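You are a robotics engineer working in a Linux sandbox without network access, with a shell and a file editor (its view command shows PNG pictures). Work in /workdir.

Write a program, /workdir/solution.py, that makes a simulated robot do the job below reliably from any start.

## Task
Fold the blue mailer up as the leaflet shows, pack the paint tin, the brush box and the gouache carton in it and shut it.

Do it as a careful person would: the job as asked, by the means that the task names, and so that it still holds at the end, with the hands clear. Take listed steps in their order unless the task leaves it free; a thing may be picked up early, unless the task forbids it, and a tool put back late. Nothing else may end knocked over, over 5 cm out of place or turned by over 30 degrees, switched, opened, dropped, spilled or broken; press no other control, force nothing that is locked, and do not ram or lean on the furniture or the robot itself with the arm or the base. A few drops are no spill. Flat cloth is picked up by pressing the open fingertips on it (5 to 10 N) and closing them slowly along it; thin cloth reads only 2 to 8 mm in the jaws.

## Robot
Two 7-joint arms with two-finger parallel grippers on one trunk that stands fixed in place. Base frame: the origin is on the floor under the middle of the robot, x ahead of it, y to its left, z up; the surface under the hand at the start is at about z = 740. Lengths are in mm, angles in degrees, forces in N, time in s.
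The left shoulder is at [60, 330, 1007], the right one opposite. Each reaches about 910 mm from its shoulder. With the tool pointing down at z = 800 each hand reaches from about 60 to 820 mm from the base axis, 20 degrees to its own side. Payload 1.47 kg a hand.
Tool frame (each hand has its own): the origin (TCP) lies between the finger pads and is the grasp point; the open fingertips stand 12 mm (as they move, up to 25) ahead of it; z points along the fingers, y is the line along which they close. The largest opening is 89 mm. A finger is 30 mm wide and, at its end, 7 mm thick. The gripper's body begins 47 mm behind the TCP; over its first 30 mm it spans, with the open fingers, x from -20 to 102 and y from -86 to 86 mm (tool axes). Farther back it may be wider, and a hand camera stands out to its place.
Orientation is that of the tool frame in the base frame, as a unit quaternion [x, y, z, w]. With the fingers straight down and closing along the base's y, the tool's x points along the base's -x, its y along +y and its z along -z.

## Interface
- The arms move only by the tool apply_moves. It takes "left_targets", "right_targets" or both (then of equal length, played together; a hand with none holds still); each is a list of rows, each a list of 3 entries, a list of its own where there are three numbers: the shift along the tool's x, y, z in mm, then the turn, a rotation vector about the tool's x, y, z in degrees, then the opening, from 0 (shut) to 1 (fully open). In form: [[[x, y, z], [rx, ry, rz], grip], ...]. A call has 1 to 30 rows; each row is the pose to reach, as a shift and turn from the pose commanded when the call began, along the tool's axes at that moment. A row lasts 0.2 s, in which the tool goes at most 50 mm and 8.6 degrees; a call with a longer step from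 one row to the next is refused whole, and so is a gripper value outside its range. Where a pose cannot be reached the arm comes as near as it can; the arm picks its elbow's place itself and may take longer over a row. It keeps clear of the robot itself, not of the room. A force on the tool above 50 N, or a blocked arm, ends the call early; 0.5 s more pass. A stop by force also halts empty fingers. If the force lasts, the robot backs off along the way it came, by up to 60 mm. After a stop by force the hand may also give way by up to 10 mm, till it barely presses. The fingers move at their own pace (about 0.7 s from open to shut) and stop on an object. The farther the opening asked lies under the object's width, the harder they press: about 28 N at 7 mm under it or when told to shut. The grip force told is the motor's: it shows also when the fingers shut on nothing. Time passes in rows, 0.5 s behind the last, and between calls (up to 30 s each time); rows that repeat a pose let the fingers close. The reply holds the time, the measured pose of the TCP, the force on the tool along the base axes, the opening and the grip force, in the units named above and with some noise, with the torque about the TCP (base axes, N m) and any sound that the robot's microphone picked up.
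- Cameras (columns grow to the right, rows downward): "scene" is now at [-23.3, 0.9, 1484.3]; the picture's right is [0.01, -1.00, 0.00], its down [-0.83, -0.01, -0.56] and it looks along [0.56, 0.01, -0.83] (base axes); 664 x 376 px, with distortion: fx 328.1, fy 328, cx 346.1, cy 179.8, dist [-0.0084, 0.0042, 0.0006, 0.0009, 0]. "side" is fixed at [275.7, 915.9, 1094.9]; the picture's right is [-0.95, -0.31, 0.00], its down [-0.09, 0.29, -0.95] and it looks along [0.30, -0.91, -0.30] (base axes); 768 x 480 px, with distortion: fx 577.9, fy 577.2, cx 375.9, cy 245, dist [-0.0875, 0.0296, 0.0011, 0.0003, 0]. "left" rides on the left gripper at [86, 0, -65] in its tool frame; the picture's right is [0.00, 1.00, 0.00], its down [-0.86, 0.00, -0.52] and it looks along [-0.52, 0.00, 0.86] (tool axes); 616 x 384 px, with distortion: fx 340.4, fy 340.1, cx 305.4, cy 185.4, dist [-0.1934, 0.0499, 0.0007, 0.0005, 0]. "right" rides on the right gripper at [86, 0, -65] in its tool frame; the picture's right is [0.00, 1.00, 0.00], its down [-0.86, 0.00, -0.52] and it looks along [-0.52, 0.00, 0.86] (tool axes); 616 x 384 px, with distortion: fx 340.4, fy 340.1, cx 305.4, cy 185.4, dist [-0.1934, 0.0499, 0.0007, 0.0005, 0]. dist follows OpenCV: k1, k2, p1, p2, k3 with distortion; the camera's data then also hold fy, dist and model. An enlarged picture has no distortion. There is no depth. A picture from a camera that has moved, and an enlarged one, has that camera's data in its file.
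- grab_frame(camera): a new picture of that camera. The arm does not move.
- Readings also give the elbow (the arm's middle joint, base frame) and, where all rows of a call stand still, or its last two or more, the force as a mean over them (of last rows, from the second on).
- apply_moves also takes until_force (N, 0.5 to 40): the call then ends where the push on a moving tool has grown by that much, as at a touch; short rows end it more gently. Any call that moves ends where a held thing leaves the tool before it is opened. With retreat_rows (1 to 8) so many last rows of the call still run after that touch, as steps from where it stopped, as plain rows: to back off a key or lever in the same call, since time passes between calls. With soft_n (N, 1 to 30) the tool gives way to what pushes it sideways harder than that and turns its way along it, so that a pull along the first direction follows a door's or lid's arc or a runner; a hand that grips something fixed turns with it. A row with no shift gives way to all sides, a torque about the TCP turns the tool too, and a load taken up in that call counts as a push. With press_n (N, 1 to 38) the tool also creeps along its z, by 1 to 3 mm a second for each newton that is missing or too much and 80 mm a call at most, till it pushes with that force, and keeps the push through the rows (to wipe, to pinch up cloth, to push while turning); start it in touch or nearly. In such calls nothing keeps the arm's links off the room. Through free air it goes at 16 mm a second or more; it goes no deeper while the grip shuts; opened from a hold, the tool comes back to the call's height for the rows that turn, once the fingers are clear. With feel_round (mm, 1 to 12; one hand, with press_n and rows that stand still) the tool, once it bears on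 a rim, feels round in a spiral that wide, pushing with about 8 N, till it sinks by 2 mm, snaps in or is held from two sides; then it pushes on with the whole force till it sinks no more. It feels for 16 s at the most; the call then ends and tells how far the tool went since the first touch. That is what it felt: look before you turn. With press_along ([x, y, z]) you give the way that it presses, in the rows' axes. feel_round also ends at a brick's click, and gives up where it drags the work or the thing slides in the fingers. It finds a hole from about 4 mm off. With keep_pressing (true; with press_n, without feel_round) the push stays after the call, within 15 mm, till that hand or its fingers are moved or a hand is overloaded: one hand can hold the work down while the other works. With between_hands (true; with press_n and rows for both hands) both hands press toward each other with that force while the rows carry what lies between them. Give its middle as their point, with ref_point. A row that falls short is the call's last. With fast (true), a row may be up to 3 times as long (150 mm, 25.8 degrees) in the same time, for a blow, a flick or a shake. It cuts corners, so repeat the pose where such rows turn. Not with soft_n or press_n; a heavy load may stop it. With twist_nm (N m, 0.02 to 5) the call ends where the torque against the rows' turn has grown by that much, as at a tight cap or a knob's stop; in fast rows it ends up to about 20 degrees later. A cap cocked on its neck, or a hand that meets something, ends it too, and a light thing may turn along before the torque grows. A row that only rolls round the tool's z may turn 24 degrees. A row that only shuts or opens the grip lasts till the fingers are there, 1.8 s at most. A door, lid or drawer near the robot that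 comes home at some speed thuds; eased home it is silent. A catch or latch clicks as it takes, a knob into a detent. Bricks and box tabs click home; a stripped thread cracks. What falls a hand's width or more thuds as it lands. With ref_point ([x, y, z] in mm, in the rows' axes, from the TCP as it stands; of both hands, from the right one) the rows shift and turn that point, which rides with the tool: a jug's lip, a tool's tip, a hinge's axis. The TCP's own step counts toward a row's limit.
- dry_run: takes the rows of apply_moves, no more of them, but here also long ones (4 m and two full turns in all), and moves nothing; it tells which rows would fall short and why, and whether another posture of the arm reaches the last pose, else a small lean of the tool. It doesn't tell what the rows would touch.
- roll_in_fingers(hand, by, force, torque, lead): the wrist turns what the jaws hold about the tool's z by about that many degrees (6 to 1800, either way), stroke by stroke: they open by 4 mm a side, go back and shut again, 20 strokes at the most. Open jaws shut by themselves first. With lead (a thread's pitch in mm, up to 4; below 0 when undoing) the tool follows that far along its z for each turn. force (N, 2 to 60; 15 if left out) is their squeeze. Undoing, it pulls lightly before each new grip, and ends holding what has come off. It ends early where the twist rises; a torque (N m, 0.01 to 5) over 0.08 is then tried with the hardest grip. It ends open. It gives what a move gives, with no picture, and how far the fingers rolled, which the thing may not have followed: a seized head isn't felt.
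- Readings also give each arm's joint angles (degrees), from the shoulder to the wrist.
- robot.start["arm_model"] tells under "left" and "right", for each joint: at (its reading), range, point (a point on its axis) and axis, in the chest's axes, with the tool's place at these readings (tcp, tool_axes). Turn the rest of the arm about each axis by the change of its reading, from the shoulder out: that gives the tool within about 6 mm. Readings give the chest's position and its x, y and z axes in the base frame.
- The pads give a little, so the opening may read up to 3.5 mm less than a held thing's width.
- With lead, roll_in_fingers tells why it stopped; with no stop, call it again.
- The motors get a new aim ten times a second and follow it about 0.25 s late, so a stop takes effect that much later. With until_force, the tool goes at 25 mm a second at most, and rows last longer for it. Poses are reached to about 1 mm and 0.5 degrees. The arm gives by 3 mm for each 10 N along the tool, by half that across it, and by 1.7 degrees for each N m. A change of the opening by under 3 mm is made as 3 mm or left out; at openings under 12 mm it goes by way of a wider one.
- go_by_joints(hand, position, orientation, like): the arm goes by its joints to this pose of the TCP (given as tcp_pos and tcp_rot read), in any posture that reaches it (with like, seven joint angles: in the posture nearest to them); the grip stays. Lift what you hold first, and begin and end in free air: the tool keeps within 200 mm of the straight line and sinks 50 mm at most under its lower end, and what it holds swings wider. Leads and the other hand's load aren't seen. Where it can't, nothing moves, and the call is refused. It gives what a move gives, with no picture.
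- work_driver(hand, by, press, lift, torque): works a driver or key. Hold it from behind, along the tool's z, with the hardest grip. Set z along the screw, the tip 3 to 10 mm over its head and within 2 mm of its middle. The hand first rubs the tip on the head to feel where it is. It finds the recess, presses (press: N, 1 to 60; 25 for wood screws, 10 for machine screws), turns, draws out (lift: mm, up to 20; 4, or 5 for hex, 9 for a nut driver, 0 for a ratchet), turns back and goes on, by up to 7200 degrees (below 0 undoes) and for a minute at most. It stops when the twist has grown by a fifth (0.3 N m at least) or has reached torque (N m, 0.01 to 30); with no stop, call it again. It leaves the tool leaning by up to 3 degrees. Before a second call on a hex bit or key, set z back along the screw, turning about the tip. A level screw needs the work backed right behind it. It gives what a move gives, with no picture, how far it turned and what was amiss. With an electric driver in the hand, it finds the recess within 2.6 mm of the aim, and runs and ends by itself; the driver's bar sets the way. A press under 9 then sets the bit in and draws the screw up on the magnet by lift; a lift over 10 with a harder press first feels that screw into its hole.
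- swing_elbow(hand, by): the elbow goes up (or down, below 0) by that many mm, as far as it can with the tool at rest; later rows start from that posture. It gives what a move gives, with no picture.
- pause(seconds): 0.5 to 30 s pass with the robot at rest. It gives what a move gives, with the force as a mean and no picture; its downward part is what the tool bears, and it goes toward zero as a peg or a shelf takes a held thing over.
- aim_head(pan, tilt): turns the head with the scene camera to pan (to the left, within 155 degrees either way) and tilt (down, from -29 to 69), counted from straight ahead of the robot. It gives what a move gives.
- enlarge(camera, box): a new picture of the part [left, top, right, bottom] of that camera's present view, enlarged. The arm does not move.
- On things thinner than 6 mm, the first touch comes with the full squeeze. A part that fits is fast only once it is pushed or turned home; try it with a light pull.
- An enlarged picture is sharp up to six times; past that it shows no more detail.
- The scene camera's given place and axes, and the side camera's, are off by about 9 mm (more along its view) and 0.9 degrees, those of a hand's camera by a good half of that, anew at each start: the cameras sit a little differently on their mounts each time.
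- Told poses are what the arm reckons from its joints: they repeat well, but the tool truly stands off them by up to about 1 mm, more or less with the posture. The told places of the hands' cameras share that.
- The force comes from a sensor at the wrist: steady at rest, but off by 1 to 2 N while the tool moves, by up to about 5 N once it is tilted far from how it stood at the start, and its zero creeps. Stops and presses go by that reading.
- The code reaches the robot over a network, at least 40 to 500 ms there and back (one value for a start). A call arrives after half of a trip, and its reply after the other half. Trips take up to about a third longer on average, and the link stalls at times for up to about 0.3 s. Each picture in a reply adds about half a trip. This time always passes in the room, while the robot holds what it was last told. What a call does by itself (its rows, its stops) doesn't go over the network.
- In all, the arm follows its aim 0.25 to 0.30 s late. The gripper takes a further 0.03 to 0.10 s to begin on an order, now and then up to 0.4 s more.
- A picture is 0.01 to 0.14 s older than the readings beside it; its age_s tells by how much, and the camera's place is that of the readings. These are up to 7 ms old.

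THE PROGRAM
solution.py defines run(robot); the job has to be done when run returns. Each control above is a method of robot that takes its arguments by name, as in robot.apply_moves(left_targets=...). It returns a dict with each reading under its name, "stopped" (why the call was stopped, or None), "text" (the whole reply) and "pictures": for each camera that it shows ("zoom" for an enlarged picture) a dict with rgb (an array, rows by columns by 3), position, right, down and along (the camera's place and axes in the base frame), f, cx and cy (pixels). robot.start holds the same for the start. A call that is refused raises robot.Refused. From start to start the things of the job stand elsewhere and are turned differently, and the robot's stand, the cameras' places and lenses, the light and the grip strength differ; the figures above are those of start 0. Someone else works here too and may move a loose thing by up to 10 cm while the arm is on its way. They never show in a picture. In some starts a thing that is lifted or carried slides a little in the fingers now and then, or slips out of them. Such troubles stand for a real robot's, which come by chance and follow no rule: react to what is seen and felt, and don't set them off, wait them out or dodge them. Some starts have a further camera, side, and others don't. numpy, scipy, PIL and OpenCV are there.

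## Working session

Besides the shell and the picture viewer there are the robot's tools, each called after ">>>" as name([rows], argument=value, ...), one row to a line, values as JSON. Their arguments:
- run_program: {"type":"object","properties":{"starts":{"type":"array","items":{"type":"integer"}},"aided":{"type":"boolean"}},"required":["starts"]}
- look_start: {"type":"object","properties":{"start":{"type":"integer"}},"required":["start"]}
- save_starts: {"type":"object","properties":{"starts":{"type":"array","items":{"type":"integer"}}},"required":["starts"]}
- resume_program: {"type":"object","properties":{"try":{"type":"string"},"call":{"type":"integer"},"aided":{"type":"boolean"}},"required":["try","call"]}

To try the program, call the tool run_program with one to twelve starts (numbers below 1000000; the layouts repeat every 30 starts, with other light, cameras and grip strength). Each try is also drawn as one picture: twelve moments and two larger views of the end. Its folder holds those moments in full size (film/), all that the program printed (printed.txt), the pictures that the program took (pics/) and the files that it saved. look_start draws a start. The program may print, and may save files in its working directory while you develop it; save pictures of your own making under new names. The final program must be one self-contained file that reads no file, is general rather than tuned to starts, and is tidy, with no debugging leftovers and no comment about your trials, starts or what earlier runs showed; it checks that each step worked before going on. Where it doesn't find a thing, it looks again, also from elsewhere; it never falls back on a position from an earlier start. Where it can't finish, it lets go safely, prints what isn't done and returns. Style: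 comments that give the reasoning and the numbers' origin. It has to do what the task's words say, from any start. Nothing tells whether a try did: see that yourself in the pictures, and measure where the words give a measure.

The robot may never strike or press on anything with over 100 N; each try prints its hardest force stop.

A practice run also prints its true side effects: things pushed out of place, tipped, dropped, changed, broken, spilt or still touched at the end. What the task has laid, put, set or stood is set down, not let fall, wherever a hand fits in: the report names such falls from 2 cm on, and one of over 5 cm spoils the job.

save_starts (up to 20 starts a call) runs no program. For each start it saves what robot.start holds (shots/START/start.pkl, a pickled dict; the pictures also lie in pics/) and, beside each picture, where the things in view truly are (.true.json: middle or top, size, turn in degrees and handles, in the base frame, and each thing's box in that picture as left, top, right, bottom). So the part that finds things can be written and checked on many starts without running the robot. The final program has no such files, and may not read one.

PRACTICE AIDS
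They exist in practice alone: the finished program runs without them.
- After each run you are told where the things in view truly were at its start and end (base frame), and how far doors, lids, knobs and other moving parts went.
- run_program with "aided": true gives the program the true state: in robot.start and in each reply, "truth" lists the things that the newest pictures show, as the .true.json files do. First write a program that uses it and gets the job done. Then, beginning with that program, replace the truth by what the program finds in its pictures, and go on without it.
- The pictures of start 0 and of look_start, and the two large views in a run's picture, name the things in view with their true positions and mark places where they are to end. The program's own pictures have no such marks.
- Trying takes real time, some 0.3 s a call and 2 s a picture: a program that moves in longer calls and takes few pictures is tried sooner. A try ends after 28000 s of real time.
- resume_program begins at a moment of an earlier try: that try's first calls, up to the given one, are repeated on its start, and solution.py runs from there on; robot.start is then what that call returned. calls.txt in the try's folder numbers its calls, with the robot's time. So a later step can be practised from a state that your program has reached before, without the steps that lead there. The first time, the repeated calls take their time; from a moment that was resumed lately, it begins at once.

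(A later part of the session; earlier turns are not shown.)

```bash
cd /workdir; cat runs/075*/log.txt | uniq | cut -c1-170; head -32 runs/075*/trace.txt | sed 's/LBE=[0-9]* //; s/LFE=[0-9]* //; s/ apply//; s/|l[^|]*//' | cut -c1-150
```

```text
   fit 122 s0.90 c691 (480,300,-112) e(4,-1,0)t1 RBE=112/81 ROW=52/0? RWT=43/-0? RIW=67/70
   fit 122 s0.89 c691 (480,300,-112) e(4,-1,0)t1 RBE=112/81 ROW=52/0? RWT=43/-0? RIW=67/70
   STOP 133 stopped in row 3 (right hand): the held thing left the tool; the commanded pose is now the measured one
   STOP 147 stopped in row 3 (right hand): the held thing left the tool; the commanded pose is now the measured one
   NOTE 147 heard: click, click
   STOP 148 stopped in row 11 (right hand): the held thing left the tool; the commanded pose is now the measured one
   fit 155 s0.89 c636 (481,304,-113) e(2,-1,-1)t1 ROW=91/90? RWT=81/85? RIW=99/94
   fit 155 s0.87 c636 (482,305,-112) e(3,-0,-0)t1 ROW=90/90? RWT=81/85? RIW=99/94
== 5 king the right side wall n=155 t=397 
   fit 157 s0.96 c635 (436,235,-112) e(2,-0,-0)
   fit 157 s0.94 c636 (436,235,-112) e(2,-0,-0)
   at call 157 BW=88 FW=89 LBE=81 LFE=79 RBE=90 RFE=90 RIW=95 ROW=90 RWT=85 lid=-16
Trouble in locking the left side wall: the mailer is 8 mm and 0 degrees off its place.
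   fit 162 s0.98 c747 (436,235,-112) e(2,-0,-0)
   fit 165 s0.93 c178 (436,235,-112) e(2,-0,-0)
   fit 169 s0.91 c187 (433,230,-112) e(3,1,-0)t1
   fit 169 s0.92 c187 (433,230,-112) e(3,1,-0)t1
   fit 170 s0.91 c188 (433,230,-112) e(3,1,-0)t1 LOW=-0/0 LWT=0/-0? LIW=0/-0?
   fit 170 s0.93 c188 (433,230,-112) e(3,1,-0)t1 LOW=-0/0 LWT=0/-0? LIW=0/-0?
   NOTE 182 heard: click, click
   fit 191 s0.88 c110 (434,231,-112) e(4,-0,0)t1 LOW=90/90? LWT=81/90 LIW=99/89
   fit 191 s0.89 c110 (434,231,-112) e(4,-0,0)t1 LOW=90/90? LWT=81/90 LIW=99/89
== 6 cking the left side wall n=191 t=469 
   fit 193 s0.95 c307 (443,132,-90) e(4,1,0)t1 LIW=99/89
   fit 194 s0.96 c308 (443,132,-90) e(4,1,0)t1 lid=-16/-16 LIW=99/89
   fit 205 s0.84 c734 (442,130,-90) e(2,0,-0) lid=-55/-56? flap=2/-1? LW=-1/-1 LWT=81/90 LIW=99/89 RW=-1/0
== 7 opening the lid wide n=205 t=497 
   fit 206 s0.85 c733 (442,130,-90) e(2,0,-0) LWT=81/90 LIW=99/89
   fit 218 s0.94 c729 (442,130,-90) e(2,-0,0) LWT=81/90 LIW=99/89
== 8 measuring the tray n=218 t=519 
   fit 219 s0.85 c729 (442,130,-90) e(2,-0,0) LWT=81/90 LIW=99/89
   fit 219 s0.86 c729 (442,130,-90) e(2,-0,0) LWT=81/90 LIW=99/89
   fit 221 scene 1.00/0.34 red err [ 1.2  3.2  0.  -0.3]
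   fit 225 right 0.84/1.00 red err [ 0.7  0.5  0.2 -0.2]
   fit 227 right 0.95/0.94 red err [ 0.1  0.4 -1.  -0.2]
   fit 232 s0.91 c259 (442,130,-90) e(2,-0,0) LWT=81/90 LIW=99/89
   fit 239 s0.86 c609 (445,130,-90) e(3,-1,0) LWT=80/90 LIW=99/89
   fit 241 scene 0.96/1.00 red err [ 1.4 -0.5  0.  -0.2]
== 9 packing the paint tin n=241 t=550 
   fit 242 s0.84 c609 (445,130,-90) e(3,-1,0) LWT=80/90 LIW=99/89
   fit 244 scene 1.00/0.54 green err [ 2.3  3.2  0.  -0.3]
   fit 248 right 1.00/1.00 green err [-0.5  0.7 -3.4 -0.2]
   fit 250 right 1.00/1.00 green err [-1.2  0.6 -3.9 -0.2]
   fit 255 s0.91 c156 (445,130,-90) e(3,-1,0) LWT=80/90 LIW=99/89
   fit 255 s0.90 c156 (445,130,-90) e(3,-1,0) LWT=80/90 LIW=99/89
   fit 262 s0.86 c582 (445,130,-90) e(3,-1,0) LWT=80/90 LIW=99/89
   fit 264 scene 0.49/1.00 green err [ 0.4 -0.4  0.   0.4]
== 10 packing the brush box n=264 t=579 
   fit 265 s0.84 c581 (445,130,-90) e(3,-1,0) LWT=80/90 LIW=99/89
   fit 267 scene 0.95/1.00 white err [ 0.8  2.5  0.5 -0.2]
   fit 271 right 0.82/1.00 white err [-0.4  0.4 -1.6 -0.2]
   fit 273 right 0.85/1.00 white err [-0.8  0.4 -2.3 -0.1]
   fit 278 s0.90 c171 (445,130,-90) e(3,-1,0) LWT=80/90 LIW=99/89
   fit 278 s0.91 c170 (445,130,-90) e(3,-1,0) LWT=80/90 LIW=99/89
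   fit 285 s0.86 c564 (445,130,-90) e(3,-1,0) LWT=80/90 LIW=99/89
   fit 285 s0.85 c564 (445,130,-90) e(3,-1,0) LWT=80/90 LIW=99/89
   fit 287 scene 0.90/1.00 white err [ 0.5 -0.4  0.5  0.1]
== 11 cking the gouache carton n=287 t=608 
   fit 288 s0.84 c564 (445,130,-90) e(3,-1,0) lid=-55/-55? flap=1/-1? LWT=80/90 LIW=99/89
   fit 291 s0.85 c564 (445,130,-90) e(3,-1,0)
   fit 300 s0.77 c523 (443,129,-89) e(2,-0,-0) lid=-56/-56? flap=31/70 LWT=80/90 LIW=99/89
   at call 300 BW=90 FW=90 LBE=90 LFE=90 LIW=89 LOW=90 LWT=90 RBE=90 RFE=90 RIW=95 ROW=90 RWT=84 TF=70 lid=-56
Trouble in folding the tuck flap: the tuck flap stands at 31 degrees only.
   fit 301 s0.76 c524 (443,129,-89) e(2,-0,-0) lid=-56/-56? flap=24/70 LWT=80/90 LIW=99/89
   fit 304 s0.78 c524 (443,129,-89) e(2,-0,-0) flap=24/70
   at call 306 BW=90 FW=90 LBE=90 LFE=90 LIW=89 LOW=90 LWT=90 RBE=90 RFE=90 RIW=95 ROW=90 RWT=84 TF=70 lid=-54
Trouble in folding the tuck flap: the right hand did not get the tuck flap (it reads 0.0 mm).
Not done: folding the tuck flap, folding the lid's wings, shutting the lid.
BW=90 FW=90 LBE=90 LFE=90 LIW=89 LOW=90 LWT=90 RBE=90 RFE=90 RIW=95 ROW=90 RWT=84 TF=70 lid=-54
123 337s | BW=82 FW=88 RFE=86 RIW=70 lid=-16 @1,-4,3 -0 t1
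124 go_by 340s |r 191,-15,120 F-1,1,1 g72 | BW=82 FW=88 RFE=85 RIW=70 ROW=50 RWT=40 @1,-4,3 -0 t1
125 347s |r 84,-15,60 F1,0,-1 g47 | BW=81 FW=88 RBE=89 RFE=89 RIW=69 ROW=87 RWT=39 @0,-3,4 -0 t1
126 350s |r 98,-15,25 F-1,0,0 g75 | BW=82 FW=88 RBE=89 RFE=89 RIW=98 ROW=88 RWT=44 @0,-3,3 -0 t1
127 352s |r 98,-15,25 F-1,0,-1 g18 | BW=82 FW=88 RBE=90 RFE=90 RIW=112 ROW=90 RWT=59 @1,-4,4 -0 t1
128 353s |r 98,-35,19 F-1,1,2 g18 | BW=82 FW=88 RBE=90 RFE=90 RIW=110 ROW=90 RWT=63 @1,-4,3 -0 t1
129 356s |r 99,-35,18 F3,1,1 g10 | BW=83 FW=88 RBE=90 RFE=90 RIW=115 ROW=90 RWT=64 @-0,-4,3 -0 t1
130 358s |r 99,-35,15 F4,-0,6 g11 | BW=83 FW=89 RBE=90 RFE=90 RIW=114 ROW=90 RWT=64 @-1,-5,3 -0 t1
131 359s |r 98,-35,14 F5,-1,10 g11 | BW=83 FW=89 RBE=90 RFE=90 RIW=113 ROW=90 RWT=66 @-1,-4,3 -0 t1
132 360s |r 97,-35,13 F8,-1,16 g11 | BW=83 FW=89 RBE=90 RFE=90 RIW=110 ROW=90 RWT=69 @-1,-4,3 -0 t1
133 361s |r 97,-35,14 F3,0,3 g10 | BW=83 FW=89 RBE=90 RFE=90 RIW=110 ROW=90 RWT=69 @-2,-4,3 -0 t1
134 364s |r 96,-35,13 F10,-2,22 g11 | BW=83 FW=89 RBE=90 RFE=90 RIW=110 ROW=90 RWT=69 @-2,-4,3 -0 t1
135 365s |r 96,-35,13 F14,-2,29 g12 | BW=83 FW=89 RBE=90 RFE=90 RIW=110 ROW=90 RWT=69 @-2,-4,3 -0 t1
136 366s |r 95,-35,13 F21,-4,37 g12 | BW=83 FW=89 RBE=90 RFE=90 RIW=110 ROW=90 RWT=69 @-4,-4,3 -0 t1
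137 367s |r 94,-35,12 F19,-3,39 g12 | BW=83 FW=89 RBE=90 RFE=90 RIW=110 ROW=90 RWT=69 @-4,-4,3 -0 t1
138 369s |r 98,-35,14 F-0,-0,2 g11 | BW=83 FW=89 RBE=90 RFE=90 RIW=109 ROW=90 RWT=69 @-1,-4,3 -0 t1
139 370s |r 98,-35,15 F0,-1,3 g15 | BW=83 FW=89 RBE=90 RFE=90 RIW=108 ROW=90 RWT=68 @-1,-4,3 -0 t1
140 371s |r 99,-35,17 F-0,-0,1 g15 | BW=83 FW=89 RBE=90 RFE=90 RIW=110 ROW=90 RWT=67 @-1,-4,3 -0 t1
141 374s |r 99,-35,17 F1,-0,1 g9 | BW=83 FW=89 RBE=90 RFE=90 RIW=113 ROW=90 RWT=67 @-1,-4,3 -0 t1
142 376s |r 98,-35,16 F5,-1,8 g9 | BW=83 FW=89 RBE=90 RFE=90 RIW=113 ROW=90 RWT=67 @-3,-3,3 -0 t1
143 377s |r 97,-35,16 F10,-2,16 g9 | BW=83 FW=89 RBE=90 RFE=90 RIW=113 ROW=90 RWT=67 @-3,-3,3 -0 t1
144 378s |r 97,-35,16 F10,-1,21 g9 | BW=83 FW=89 RBE=90 RFE=90 RIW=113 ROW=90 RWT=67 @-3,-3,3 -0 t1
145 379s |r 97,-35,16 F14,-1,27 g9 | BW=83 FW=89 RBE=90 RFE=90 RIW=112 ROW=90 RWT=68 @-3,-3,3 -0 t1
146 381s |r 96,-33,12 F13,-1,27 g10 | BW=83 FW=89 RBE=90 RFE=90 RIW=102 ROW=90 RWT=78 @-4,-4,3 -0 t1
147 382s |r 96,-33,12 F3,-1,4 g10 | BW=87 FW=89 RBE=90 RFE=90 RIW=100 ROW=90 RWT=80 @-4,-4,3 -0 t1
148 386s |r 96,-33,11 F2,0,3 g10 | BW=88 FW=89 RBE=90 RFE=90 RIW=94 ROW=90 RWT=86 @-5,-4,3 -0 t1
149 388s |r 95,-33,11 F13,-1,32 g9 | BW=88 FW=89 RBE=90 RFE=90 RIW=94 ROW=90 RWT=86 @-5,-3,3 -0 t1
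150 390s |r 98,-35,13 F-3,1,-1 g10 | BW=88 FW=89 RBE=90 RFE=90 RIW=94 ROW=90 RWT=86 @-2,-5,3 -0 t1
151 391s |r 98,-35,14 F-0,-1,1 g15 | BW=88 FW=89 RBE=90 RFE=90 RIW=94 ROW=90 RWT=85 @-5,-3,3 -0 t1
152 393s |r 98,-34,24 F0,0,0 g27 | BW=88 FW=89 RBE=90 RFE=90 RIW=94 ROW=90 RWT=85 @-5,-3,3 -0 t1
153 395s |r 148,-54,135 F0,0,0 g27 | BW=88 FW=89 RFE=90 RIW=94 ROW=90 RWT=85 @-5,-3,3 -0 t1
154 go_by 397s | BW=88 FW=89 RFE=90 RIW=94 lid=-16 @-4,-3,3 -0 t1
```

```bash
cd /workdir; ls; ls src dev; wc -l src/*; cat dev/mk.sh
```

```text
__pycache__
dev
pics
runs
shots
solution.py
src
start0
view
dev:
base.py
e1.py
e10.py
e11.py
e12.py
e13.py
e2.py
e3.py
e4.py
e5.py
e6.py
e7.py
e8.py
e9.py
ed.py
fake.py
fitk.py
hook.py
kin.py
lay.py
lib.py
mk.sh
mont.py
out.sh
rect.py
rf.py
src_0410
src_0530
steps.py
summ.py
t1.py
t10.py
t11.py
t12.py
t13.py
t14.py
t15.py
t16.py
t17.py
t18.py
t19.py
t2.py
t20.py
t3.py
t4.py
t5.py
t6.py
t7.py
t8.py
t9.py
tr.sh
v1.py
vl.py
wall.py
x.py
x1.py
x2.py

src:
1_rig.py
2_bodies.py
3_sight.py
4_job.py
5_fold.py
6_pack.py
  460 src/1_rig.py
  141 src/2_bodies.py
  364 src/3_sight.py
  228 src/4_job.py
  333 src/5_fold.py
  368 src/6_pack.py
 1894 total
#!/bin/bash
# mk.sh                      pure program
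# mk.sh dev "PY" [state]     with hook; PY = extra python; state = runs/X/state_K.pkl
cd /workdir
cat src/[0-9]_*.py > solution.py
if [ $# -gt 0 ]; then cat dev/hook.py >> solution.py
  if [ -n "$3" ]; then python3 - "$3" >> solution.py <<'P'
import sys,base64,re,zlib,pickle
b=open(sys.argv[1],'rb').read(); S=zlib.decompress(b)
print("FIRST=%s; STATE=%r"%(re.search(r'state_(\d+)',sys.argv[1]).group(1),base64.b64encode(zlib.compress(S,9)).decode()))
print('resume at call',pickle.loads(S)['n'],file=sys.stderr)
P
  fi
  if [ -f "$2" ]; then cat "$2" >> solution.py; else echo -e "$2" >> solution.py; fi
fi
python3 -m py_compile solution.py
```

```bash
cd /workdir; cat src/1_rig.py
```

```text
"""Fold a die-cut mailer, pack three goods in it and shut it, with two arms.

The mailer weighs under a newton and its creases are far stiffer than its grip on the table, so
one hand always holds it while the other folds.  Folded card springs back: a crease keeps about
0.63 of (fold - 8 degrees) after some seconds, so every panel is folded well past its place.

A jointed model of the mailer is fitted to the pictures before and after each step.  The fit says
where to go and whether the step worked; a step that did not is tried again.

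Lengths are in mm, angles in degrees, forces in N.
"""
import itertools
import math
import re
from collections import namedtuple
from functools import partial

import cv2
import numpy as np
from scipy.spatial.transform import Rotation


class Trouble(Exception):
    """A step did not go as meant; the hands let go and it may be tried again."""


class Refusal(Trouble):
    """The robot refused a call, and nothing has moved."""


# ---------------------------------------------------------------------------------- geometry

TABLE = 740.0
UP = np.array([0.0, 0.0, 1.0])
DOWN = -UP
LEFT, RIGHT = -1, 1                  # a side is also the sign of the mailer's u on that side
HAND = {LEFT: "left", RIGHT: "right"}

FULL = 88.8                          # the largest opening, as it reads
TIP = 24.0                           # shut fingertips stand this far ahead of the TCP
PAD = 6.3                            # a fingertip's thickness
PAD_HALF = 15.0                      # and half its width

# A pose of a hand: the TCP, the tool's axes as columns, the opening.  None leaves a part as it is.
Pose = namedtuple("Pose", "p R gap")
STAY = Pose(None, None, None)


def sin(angle):
    return math.sin(math.radians(angle))


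def cos(angle):
    return math.cos(math.radians(angle))


def vec(*parts):
    return np.array(parts, float)


def unit(v):
    return np.asarray(v, float) / np.linalg.norm(v)


def turned(axis, angle):
    return Rotation.from_rotvec(unit(axis) * math.radians(angle)).as_matrix()


def turn_of(R):
    """The rotation vector of R, in degrees."""
    return np.degrees(Rotation.from_matrix(R).as_rotvec())


def wrap(angle, period=360):
    return (angle + period / 2) % period - period / 2


def tip_ahead(gap):
    """How far the fingertips stand ahead of the TCP: they swing on links 55 mm long."""
    return math.sqrt(55 ** 2 - (gap / 2 - 8.9) ** 2) - 30


def jaws(gap):
    return Pose(None, None, gap)


def wait(seconds):
    return [STAY] * round(seconds / 0.2)


def shifted(pose, by):
    return pose._replace(p=pose.p + by)


def steps_between(a, b, step, turn):
    """How many rows it takes from pose a to pose b."""
    swing = np.linalg.norm(turn_of(a.R.T @ b.R))
    return max(1, math.ceil(max(np.linalg.norm(b.p - a.p) / step, swing / turn) - 1e-6))


def between(a, b, count):
    """Poses on the straight way from a (left out) to b, all with b's opening."""
    swing = Rotation.from_matrix(a.R.T @ b.R).as_rotvec()
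    return [Pose(a.p + (b.p - a.p) * t, a.R @ Rotation.from_rotvec(swing * t).as_matrix(), b.gap)
            for t in np.arange(1, count + 1) / count]


class Place:
    """A frame on the table.  For the mailer, u runs to its right, v to its back and w up."""

    def __init__(self, x, y, yaw):
        self.x, self.y, self.yaw = float(x), float(y), float(yaw)
        self.origin = vec(x, y, TABLE)
        self.R = turned(UP, yaw)

    def world(self, points):
        return self.origin + np.asarray(points, float) @ self.R.T

    def local(self, points):
        return (np.asarray(points, float) - self.origin) @ self.R

    def pose(self, at, z, x, gap=None, spot=(0, 0, TIP)):
        """The hand with its z and x axes along these, and the given spot of the tool at a point."""
        z = unit(z)
        x = unit(x - z * (z @ x))
        R = self.R @ np.column_stack([x, np.cross(z, x), z])
        return Pose(self.world(at) - R @ spot, R, gap)

    def apart(self, other):
        """The distance and the turn to another place."""
        return vec(math.hypot(other.x - self.x, other.y - self.y), abs(wrap(other.yaw - self.yaw)))


BASE = Place(0, 0, 0)


# -------------------------------------------------------------------------------------- arms

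Plan = namedtuple("Plan", "score postures")

WRIST_LEVER = 200.0      # weighs a radian of turn against mm of shift in the inverse kinematics


class Arm:
    """One arm's kinematics, to choose postures and to foresee where the links will be."""

    def __init__(self, model, chest, chest_axes):
        axes = np.array(chest_axes, float)
        self.at = np.array(model["at"], float)
        self.low, self.high = np.array(model["range"], float).T
        self.points = chest + np.array(model["point"]) @ axes
        self.axes = np.array([unit(a) for a in model["axis"]]) @ axes
        self.tcp = chest + np.array(model["tcp"]) @ axes
        self.tool = (np.array(model["tool_axes"]) @ axes).T
        # A wall runs along the table's right end.  Till that is seen, the arm's y stays above
        # this bound, which is about where its own shoulder ends.
        self.bound = -445.0

    def forward(self, q):
        """The TCP, the tool's axes, and a point on and the direction of each joint's axis."""
        turns = Rotation.from_rotvec(self.axes * np.radians(q - self.at)[:, None]).as_matrix()
        R, t = np.eye(3), np.zeros(3)
        points, axes = np.empty((7, 3)), np.empty((7, 3))
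        for i, turn in enumerate(turns):
            points[i], axes[i] = R @ self.points[i] + t, R @ self.axes[i]
            t = t + R @ (self.points[i] - turn @ self.points[i])
            R = R @ turn
        return R @ self.tcp + t, R @ self.tool, points, axes

    def reach(self, pose, q, fresh=False):
        """The posture for a pose by least joint motion from q, as the robot does it in rows.

        A fresh search keeps q's swing of the elbow (joint 3) and stays within the joints' ranges.
        """
        for _ in range(50 if fresh else 15):
            p, R, points, axes = self.forward(q)
            error = np.r_[pose.p - p, WRIST_LEVER * np.radians(turn_of(pose.R @ R.T))]
            if np.linalg.norm(error) < 0.5:
                return q
            J = np.vstack([np.cross(axes, p - points).T, WRIST_LEVER * axes.T])
            if fresh:
                J[:, 2] = 0
            step = np.degrees(J.T @ np.linalg.solve(J @ J.T + 30 * np.eye(6), error))
            q = q + step * min(1, 25 / np.abs(step).max())
            if fresh:
                q = np.clip(np.r_[q[:6], wrap(q[6])], self.low, self.high)
        return None

    def follow(self, q, way):
        """The postures along a way that begins at posture q, or None if it is out of reach."""
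        postures = [q]
        for a, b in zip(way, way[1:]):
            for pose in between(a, b, steps_between(a, b, 50, 15)):
                postures.append(self.reach(pose, postures[-1]))
                if postures[-1] is None:
                    return None
        return np.array(postures)

    def rate(self, postures, other=None, gap=0):
        """The room left in the joints, in degrees (20 at best), less a price for odd postures and
        for coming near the wall or the other arm's balls."""
        room = min(np.minimum(postures - self.low, self.high - postures).min(),
                   postures[:, 3].min() - 25)              # a straight elbow has no reach left
        room = min(room, 8 + room / 3, 20)
        bodies = [self.balls(q, gap) for q in postures]
        apart = 99 if other is None else min(clearance(balls, other) for balls in bodies[::-2])
        swing = np.abs(postures[:, 2]).max()
        return (room - max(0, swing - 15) / 7 - max(0, 15 - apart) / 1.5
                - max(0, 5 - min(map(self.wall_room, bodies))))

    def wall_room(self, balls):
        return (balls[:, 1] - balls[:, 3]).min() - self.bound

    def plan(self, way, other=None):
        """The best postures for a way; the score is below zero if there are no good ones."""
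        toward = way[0].p - self.points[0]
        heading = math.degrees(math.atan2(toward[1], toward[0])) * self.axes[0][2]
        best, gap = Plan(-99, None), max(pose.gap or 0 for pose in way)
        for swing in (0, 25, -25, 50, -50):
            found = []
            for roll in (0, 90, -90):
                q = self.reach(way[0], vec(heading, 10, swing, 100, roll, 70, 0), fresh=True)
                if q is None or any(np.abs(q - known).max() < 10 for known in found):
                    continue
                found.append(q)
                postures = self.follow(q, way)
                if postures is not None:
                    best = max(best, Plan(self.rate(postures, other, gap), postures), key=lambda plan: plan.score)
            if best.score > 15 - abs(swing) / 10:
                break
        return best

    def balls(self, q, gap):
        """Balls (x, y, z, radius) that cover the arm and hand; the sizes are off its pictures."""
        p, R, at, axes = self.forward(q)
        bend = at[4] - axes[4] * 342.5 * np.sign(axes[4] @ (at[4] - at[3]))
        links = ((at[0], at[2], 62), (at[3] - 40 * axes[3], at[3] + 40 * axes[3], 62),
                 (at[3], bend, 58), (bend, at[4], 52),
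                 (at[4] - 40 * axes[5], at[4] + 40 * axes[5], 52), (at[6] - 110 * R[:, 2], at[6], 46))
        balls = [(*point, radius) for a, b, radius in links
                 for point in np.linspace(a, b, round(np.linalg.norm(b - a) / 40) + 1)]
        hand = [(0, 0, -120, 42), (-36, 0, -100, 28), (86, 0, -65, 25), (55, 0, -85, 22)]
        for s in (-1, 1):
            hand += [(0, 18 * s, -80, 38), (0, (36 + 0.36 * gap) * s, -48, 22),
                     (0, (gap / 2 + 8) * s, -18, 20), (0, (gap / 2 + 2) * s, tip_ahead(gap) - 14, 17)]
        return np.array(balls + [(*(p + R @ ball[:3]), ball[3]) for ball in hand])


def clearance(balls, others):
    """The least gap between two sets of balls."""
    distance = np.linalg.norm(balls[:, None, :3] - others[None, :, :3], axis=2)
    return (distance - balls[:, None, 3] - others[None, :, 3]).min()


# Where the hands wait: high up, beside the work and out of the head camera's view of it.
PARK = {LEFT: BASE.pose((390, 500, 260), DOWN, vec(1, -1, 0)),
        RIGHT: BASE.pose((400, -320, 280), DOWN, vec(1, 1, 0))}


class Rig:
    """The robot's controls in terms of poses in the base frame."""

    def __init__(self, robot):
        self.robot = robot
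        self.now = start = robot.start
        self.arms = {side: Arm(start["arm_model"][hand], np.array(start["chest position"]),
                               start["chest axes"]) for side, hand in HAND.items()}
        self.told = {side: self.measured(side) for side in HAND}
        self.holds = {}                        # side: the opening under which the thing is lost
        self.clicks = 0
        self.things = list                     # gives a set of balls for each thing to keep off

    def call(self, control, **arguments):
        try:
            reply = getattr(self.robot, control)(**arguments)
        except self.robot.Refused as refusal:
            raise Refusal(f"{control} was refused: {refusal}") from None
        self.now = {**self.now, **reply}       # a reply with only a picture has no readings
        self.clicks += sum(line.count("click") for line in reply["text"].splitlines()
                           if line.startswith("heard"))
        return reply

    def read(self, side, name):
        return np.array(self.now[f"{HAND[side]}_{name}"], float)

    def opening(self, side):
        return float(self.read(side, "opening"))

    def measured(self, side):
        R = Rotation.from_quat(self.read(side, "tcp_rot")).as_matrix()
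        return Pose(self.read(side, "tcp_pos"), R, min(self.opening(side), FULL))

    def spot(self, side, spot=(0, 0, TIP)):
        pose = self.measured(side)
        return pose.p + pose.R @ spot

    def balls(self, side):
        return self.arms[side].balls(self.read(side, "joint angles"), self.opening(side))

    def move(self, ways, step=40, turn=8, **options):
        """Play a way (a list of poses) for one hand or both; the n-th poses are reached together.

        step and turn are the mm and degrees per row.  Returns whether until_force ended it.
        """
        rows = {side: [self.told[side]] for side in ways}
        for i in range(max(map(len, ways.values()))):
            goals = {}
            for side, way in ways.items():
                goal = way[i] if i < len(way) else STAY
                goals[side] = Pose(*(old if new is None else new
                                     for old, new in zip(rows[side][-1], goal)))
            count = max(steps_between(rows[side][-1], goals[side], step, turn) for side in ways)
            for side in ways:
                rows[side] += between(rows[side][-1], goals[side], count)
        for first in range(1, len(rows[side]), 30):
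            stop = self.play({side: rows[side][first:first + 30] for side in ways}, options)
            if "as much as was asked" in stop:
                return True
            if "left the tool" in stop:
                # A panel that springs off the fingers is reported like this too.  Nothing that
                # was held is lost (play has seen to that), so go on from the same row.
                row = first + int(re.search(r"row (\d+)", stop).group(1)) - 1
                return self.move({side: rows[side][row:] or [STAY] for side in ways},
                                 step, turn, **options)
            if stop:
                raise Trouble(stop)
        return False

    def play(self, batch, options):
        """One call of apply_moves; returns why it stopped, or an empty text."""
        targets = {}
        for side, poses in batch.items():
            p, R, _ = self.told[side]
            targets[HAND[side] + "_targets"] = [
                [(R.T @ (pose.p - p)).tolist(), turn_of(R.T @ pose.R).tolist(), pose.gap / FULL]
                for pose in poses]
        reply = self.call("apply_moves", **targets, **options)
        stop = reply["stopped"] or ""
        short = "hand out of reach" in reply["text"]
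        for side, poses in batch.items():
            self.told[side] = poses[-1]
            if stop or short or "press_n" in options:
                self.told[side] = self.measured(side)._replace(gap=poses[-1].gap)
        if short:
            raise Trouble("a pose was out of reach")
        for side, least in list(self.holds.items()):
            if self.opening(side) < least:
                del self.holds[side]
                raise Trouble(f"the {HAND[side]} hand lost what it held")
        return stop

    def go(self, side, *way, **options):
        return self.move({side: way}, **options)

    def grip(self, side, what, width, gap=0):
        """Close on a thing of that width; a row of its own lasts till the fingers press."""
        self.go(side, jaws(gap))
        if not width - 1.6 - width / 10 < self.opening(side) < width + 3:
            raise Trouble(f"the {HAND[side]} hand did not get {what} "
                          f"(it reads {self.opening(side):.1f} mm)")
        self.holds[side] = max(width - 3.5, 1.2)

    def release(self, side, gap):
        self.holds.pop(side, None)
        self.go(side, jaws(gap))

    def touch(self, side, pose, force=2):
        """Feel toward a pose that lies beyond a surface."""
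        if not self.go(side, pose, step=1.5, until_force=force):
            raise Trouble(f"the {HAND[side]} hand felt nothing where it should")

    def press(self, side, force):
        """Bear straight down with that force until this hand is moved again."""
        self.go(side, *wait(1.6), press_n=force, keep_pressing=True,
                press_along=(self.told[side].R.T @ DOWN).tolist())

    def exert(self, forces):
        """Shift hands that point down and touch something, till their sensors read these forces.

        An arm gives by 0.3 mm a newton along the fingers, and by about 1 mm across them.
        """
        for _ in range(6):
            missing = {side: force - self.read(side, "force") for side, force in forces.items()}
            if max(np.linalg.norm(error) for error in missing.values()) < 3:
                return
            self.move({side: [shifted(self.told[side], -np.clip(error * (0.6, 0.6, 0.3), -6, 6)), STAY, STAY]
                       for side, error in missing.items()}, step=3)

    def pause(self, seconds):
        self.call("pause", seconds=seconds)

    def plan(self, side, way, other=None):
        return self.arms[side].plan(way, self.balls(-side) if other is None else other)

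    def fly(self, side, *way, other=None):
        """Go by joints to the first pose of a way, in the posture that suits all of the way."""
        plan = self.plan(side, way, other)
        if plan.score < -15:
            raise Trouble(f"the {HAND[side]} arm cannot reach there")
        for route in self.routes(side, plan.postures[0], way[0]):
            try:
                for q, pose in route:
                    self.call("go_by_joints", hand=HAND[side], position=pose.p.tolist(),
                              orientation=Rotation.from_matrix(pose.R).as_quat().tolist(),
                              like=q.tolist())
                    self.told[side] = pose._replace(gap=self.told[side].gap)
                    if self.now["stopped"]:
                        self.told[side] = self.measured(side)._replace(gap=self.told[side].gap)
                        raise Trouble(self.now["stopped"])
                return
            except Refusal:
                continue
        raise Trouble(f"the {HAND[side]} arm found no way")

    def routes(self, side, goal, pose):
        """Ways by joints to a posture, the clear and short ones first.

        Joints move in step, so the hand swings wide; where that would brush something, the way
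        leads over a higher pose above its start or end, or over the parking place, or the joints
        that roll and those that bend take turns.
        """
        arm, gap = self.arms[side], self.opening(side)
        here = self.read(side, "joint angles")
        obstacles = [balls for balls in self.things() + [self.balls(-side)] if len(balls)]

        def room(q):
            balls = arm.balls(q, gap)
            over_table = (balls[:, 2] - balls[:, 3]).min() - TABLE - 25      # goods are 25 high
            return [over_table, 20 + 3 * arm.wall_room(balls)] + [clearance(balls, thing) for thing in obstacles]

        def above(q, low):
            high = shifted(low, UP * max(TABLE + 300 - low.p[2], 0))
            postures = arm.follow(q, [low, high])
            if postures is None or arm.rate(postures) < -10 or high.p[2] < low.p[2] + 30:
                return []
            return [(postures[-1], high)]

        def halfway(first):
            q = np.where(first, goal, here)
            return [(q, Pose(*arm.forward(q)[:2], None))]

        rise, fall = above(here, self.measured(side)), above(goal, pose)
        rolls = np.arange(7) % 2 == 0
        park = [(arm.plan([PARK[side]]).postures[0], PARK[side])]
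        wanted = np.minimum(np.minimum(room(here), room(goal)), 20) - 3
        rated = []
        for via in ([], rise, fall, rise + fall, halfway(rolls), halfway(~rolls), park, rise + park + fall):
            route = via + [(goal, pose)]
            corners = [here] + [q for q, _ in route]
            spare = min((room(q) - wanted).min() for a, b in zip(corners, corners[1:])
                        for q in np.linspace(a, b, int(np.abs(b - a).max() / 6) + 3))
            rated.append((min(spare, 0), route))
        return [route for _, route in sorted(rated, key=lambda pair: -pair[0])]

    def parked(self, side):
        return np.linalg.norm(self.told[side].p - PARK[side].p) < 5

    def park(self, side):
        if not self.parked(side):
            self.fly(side, PARK[side])
```

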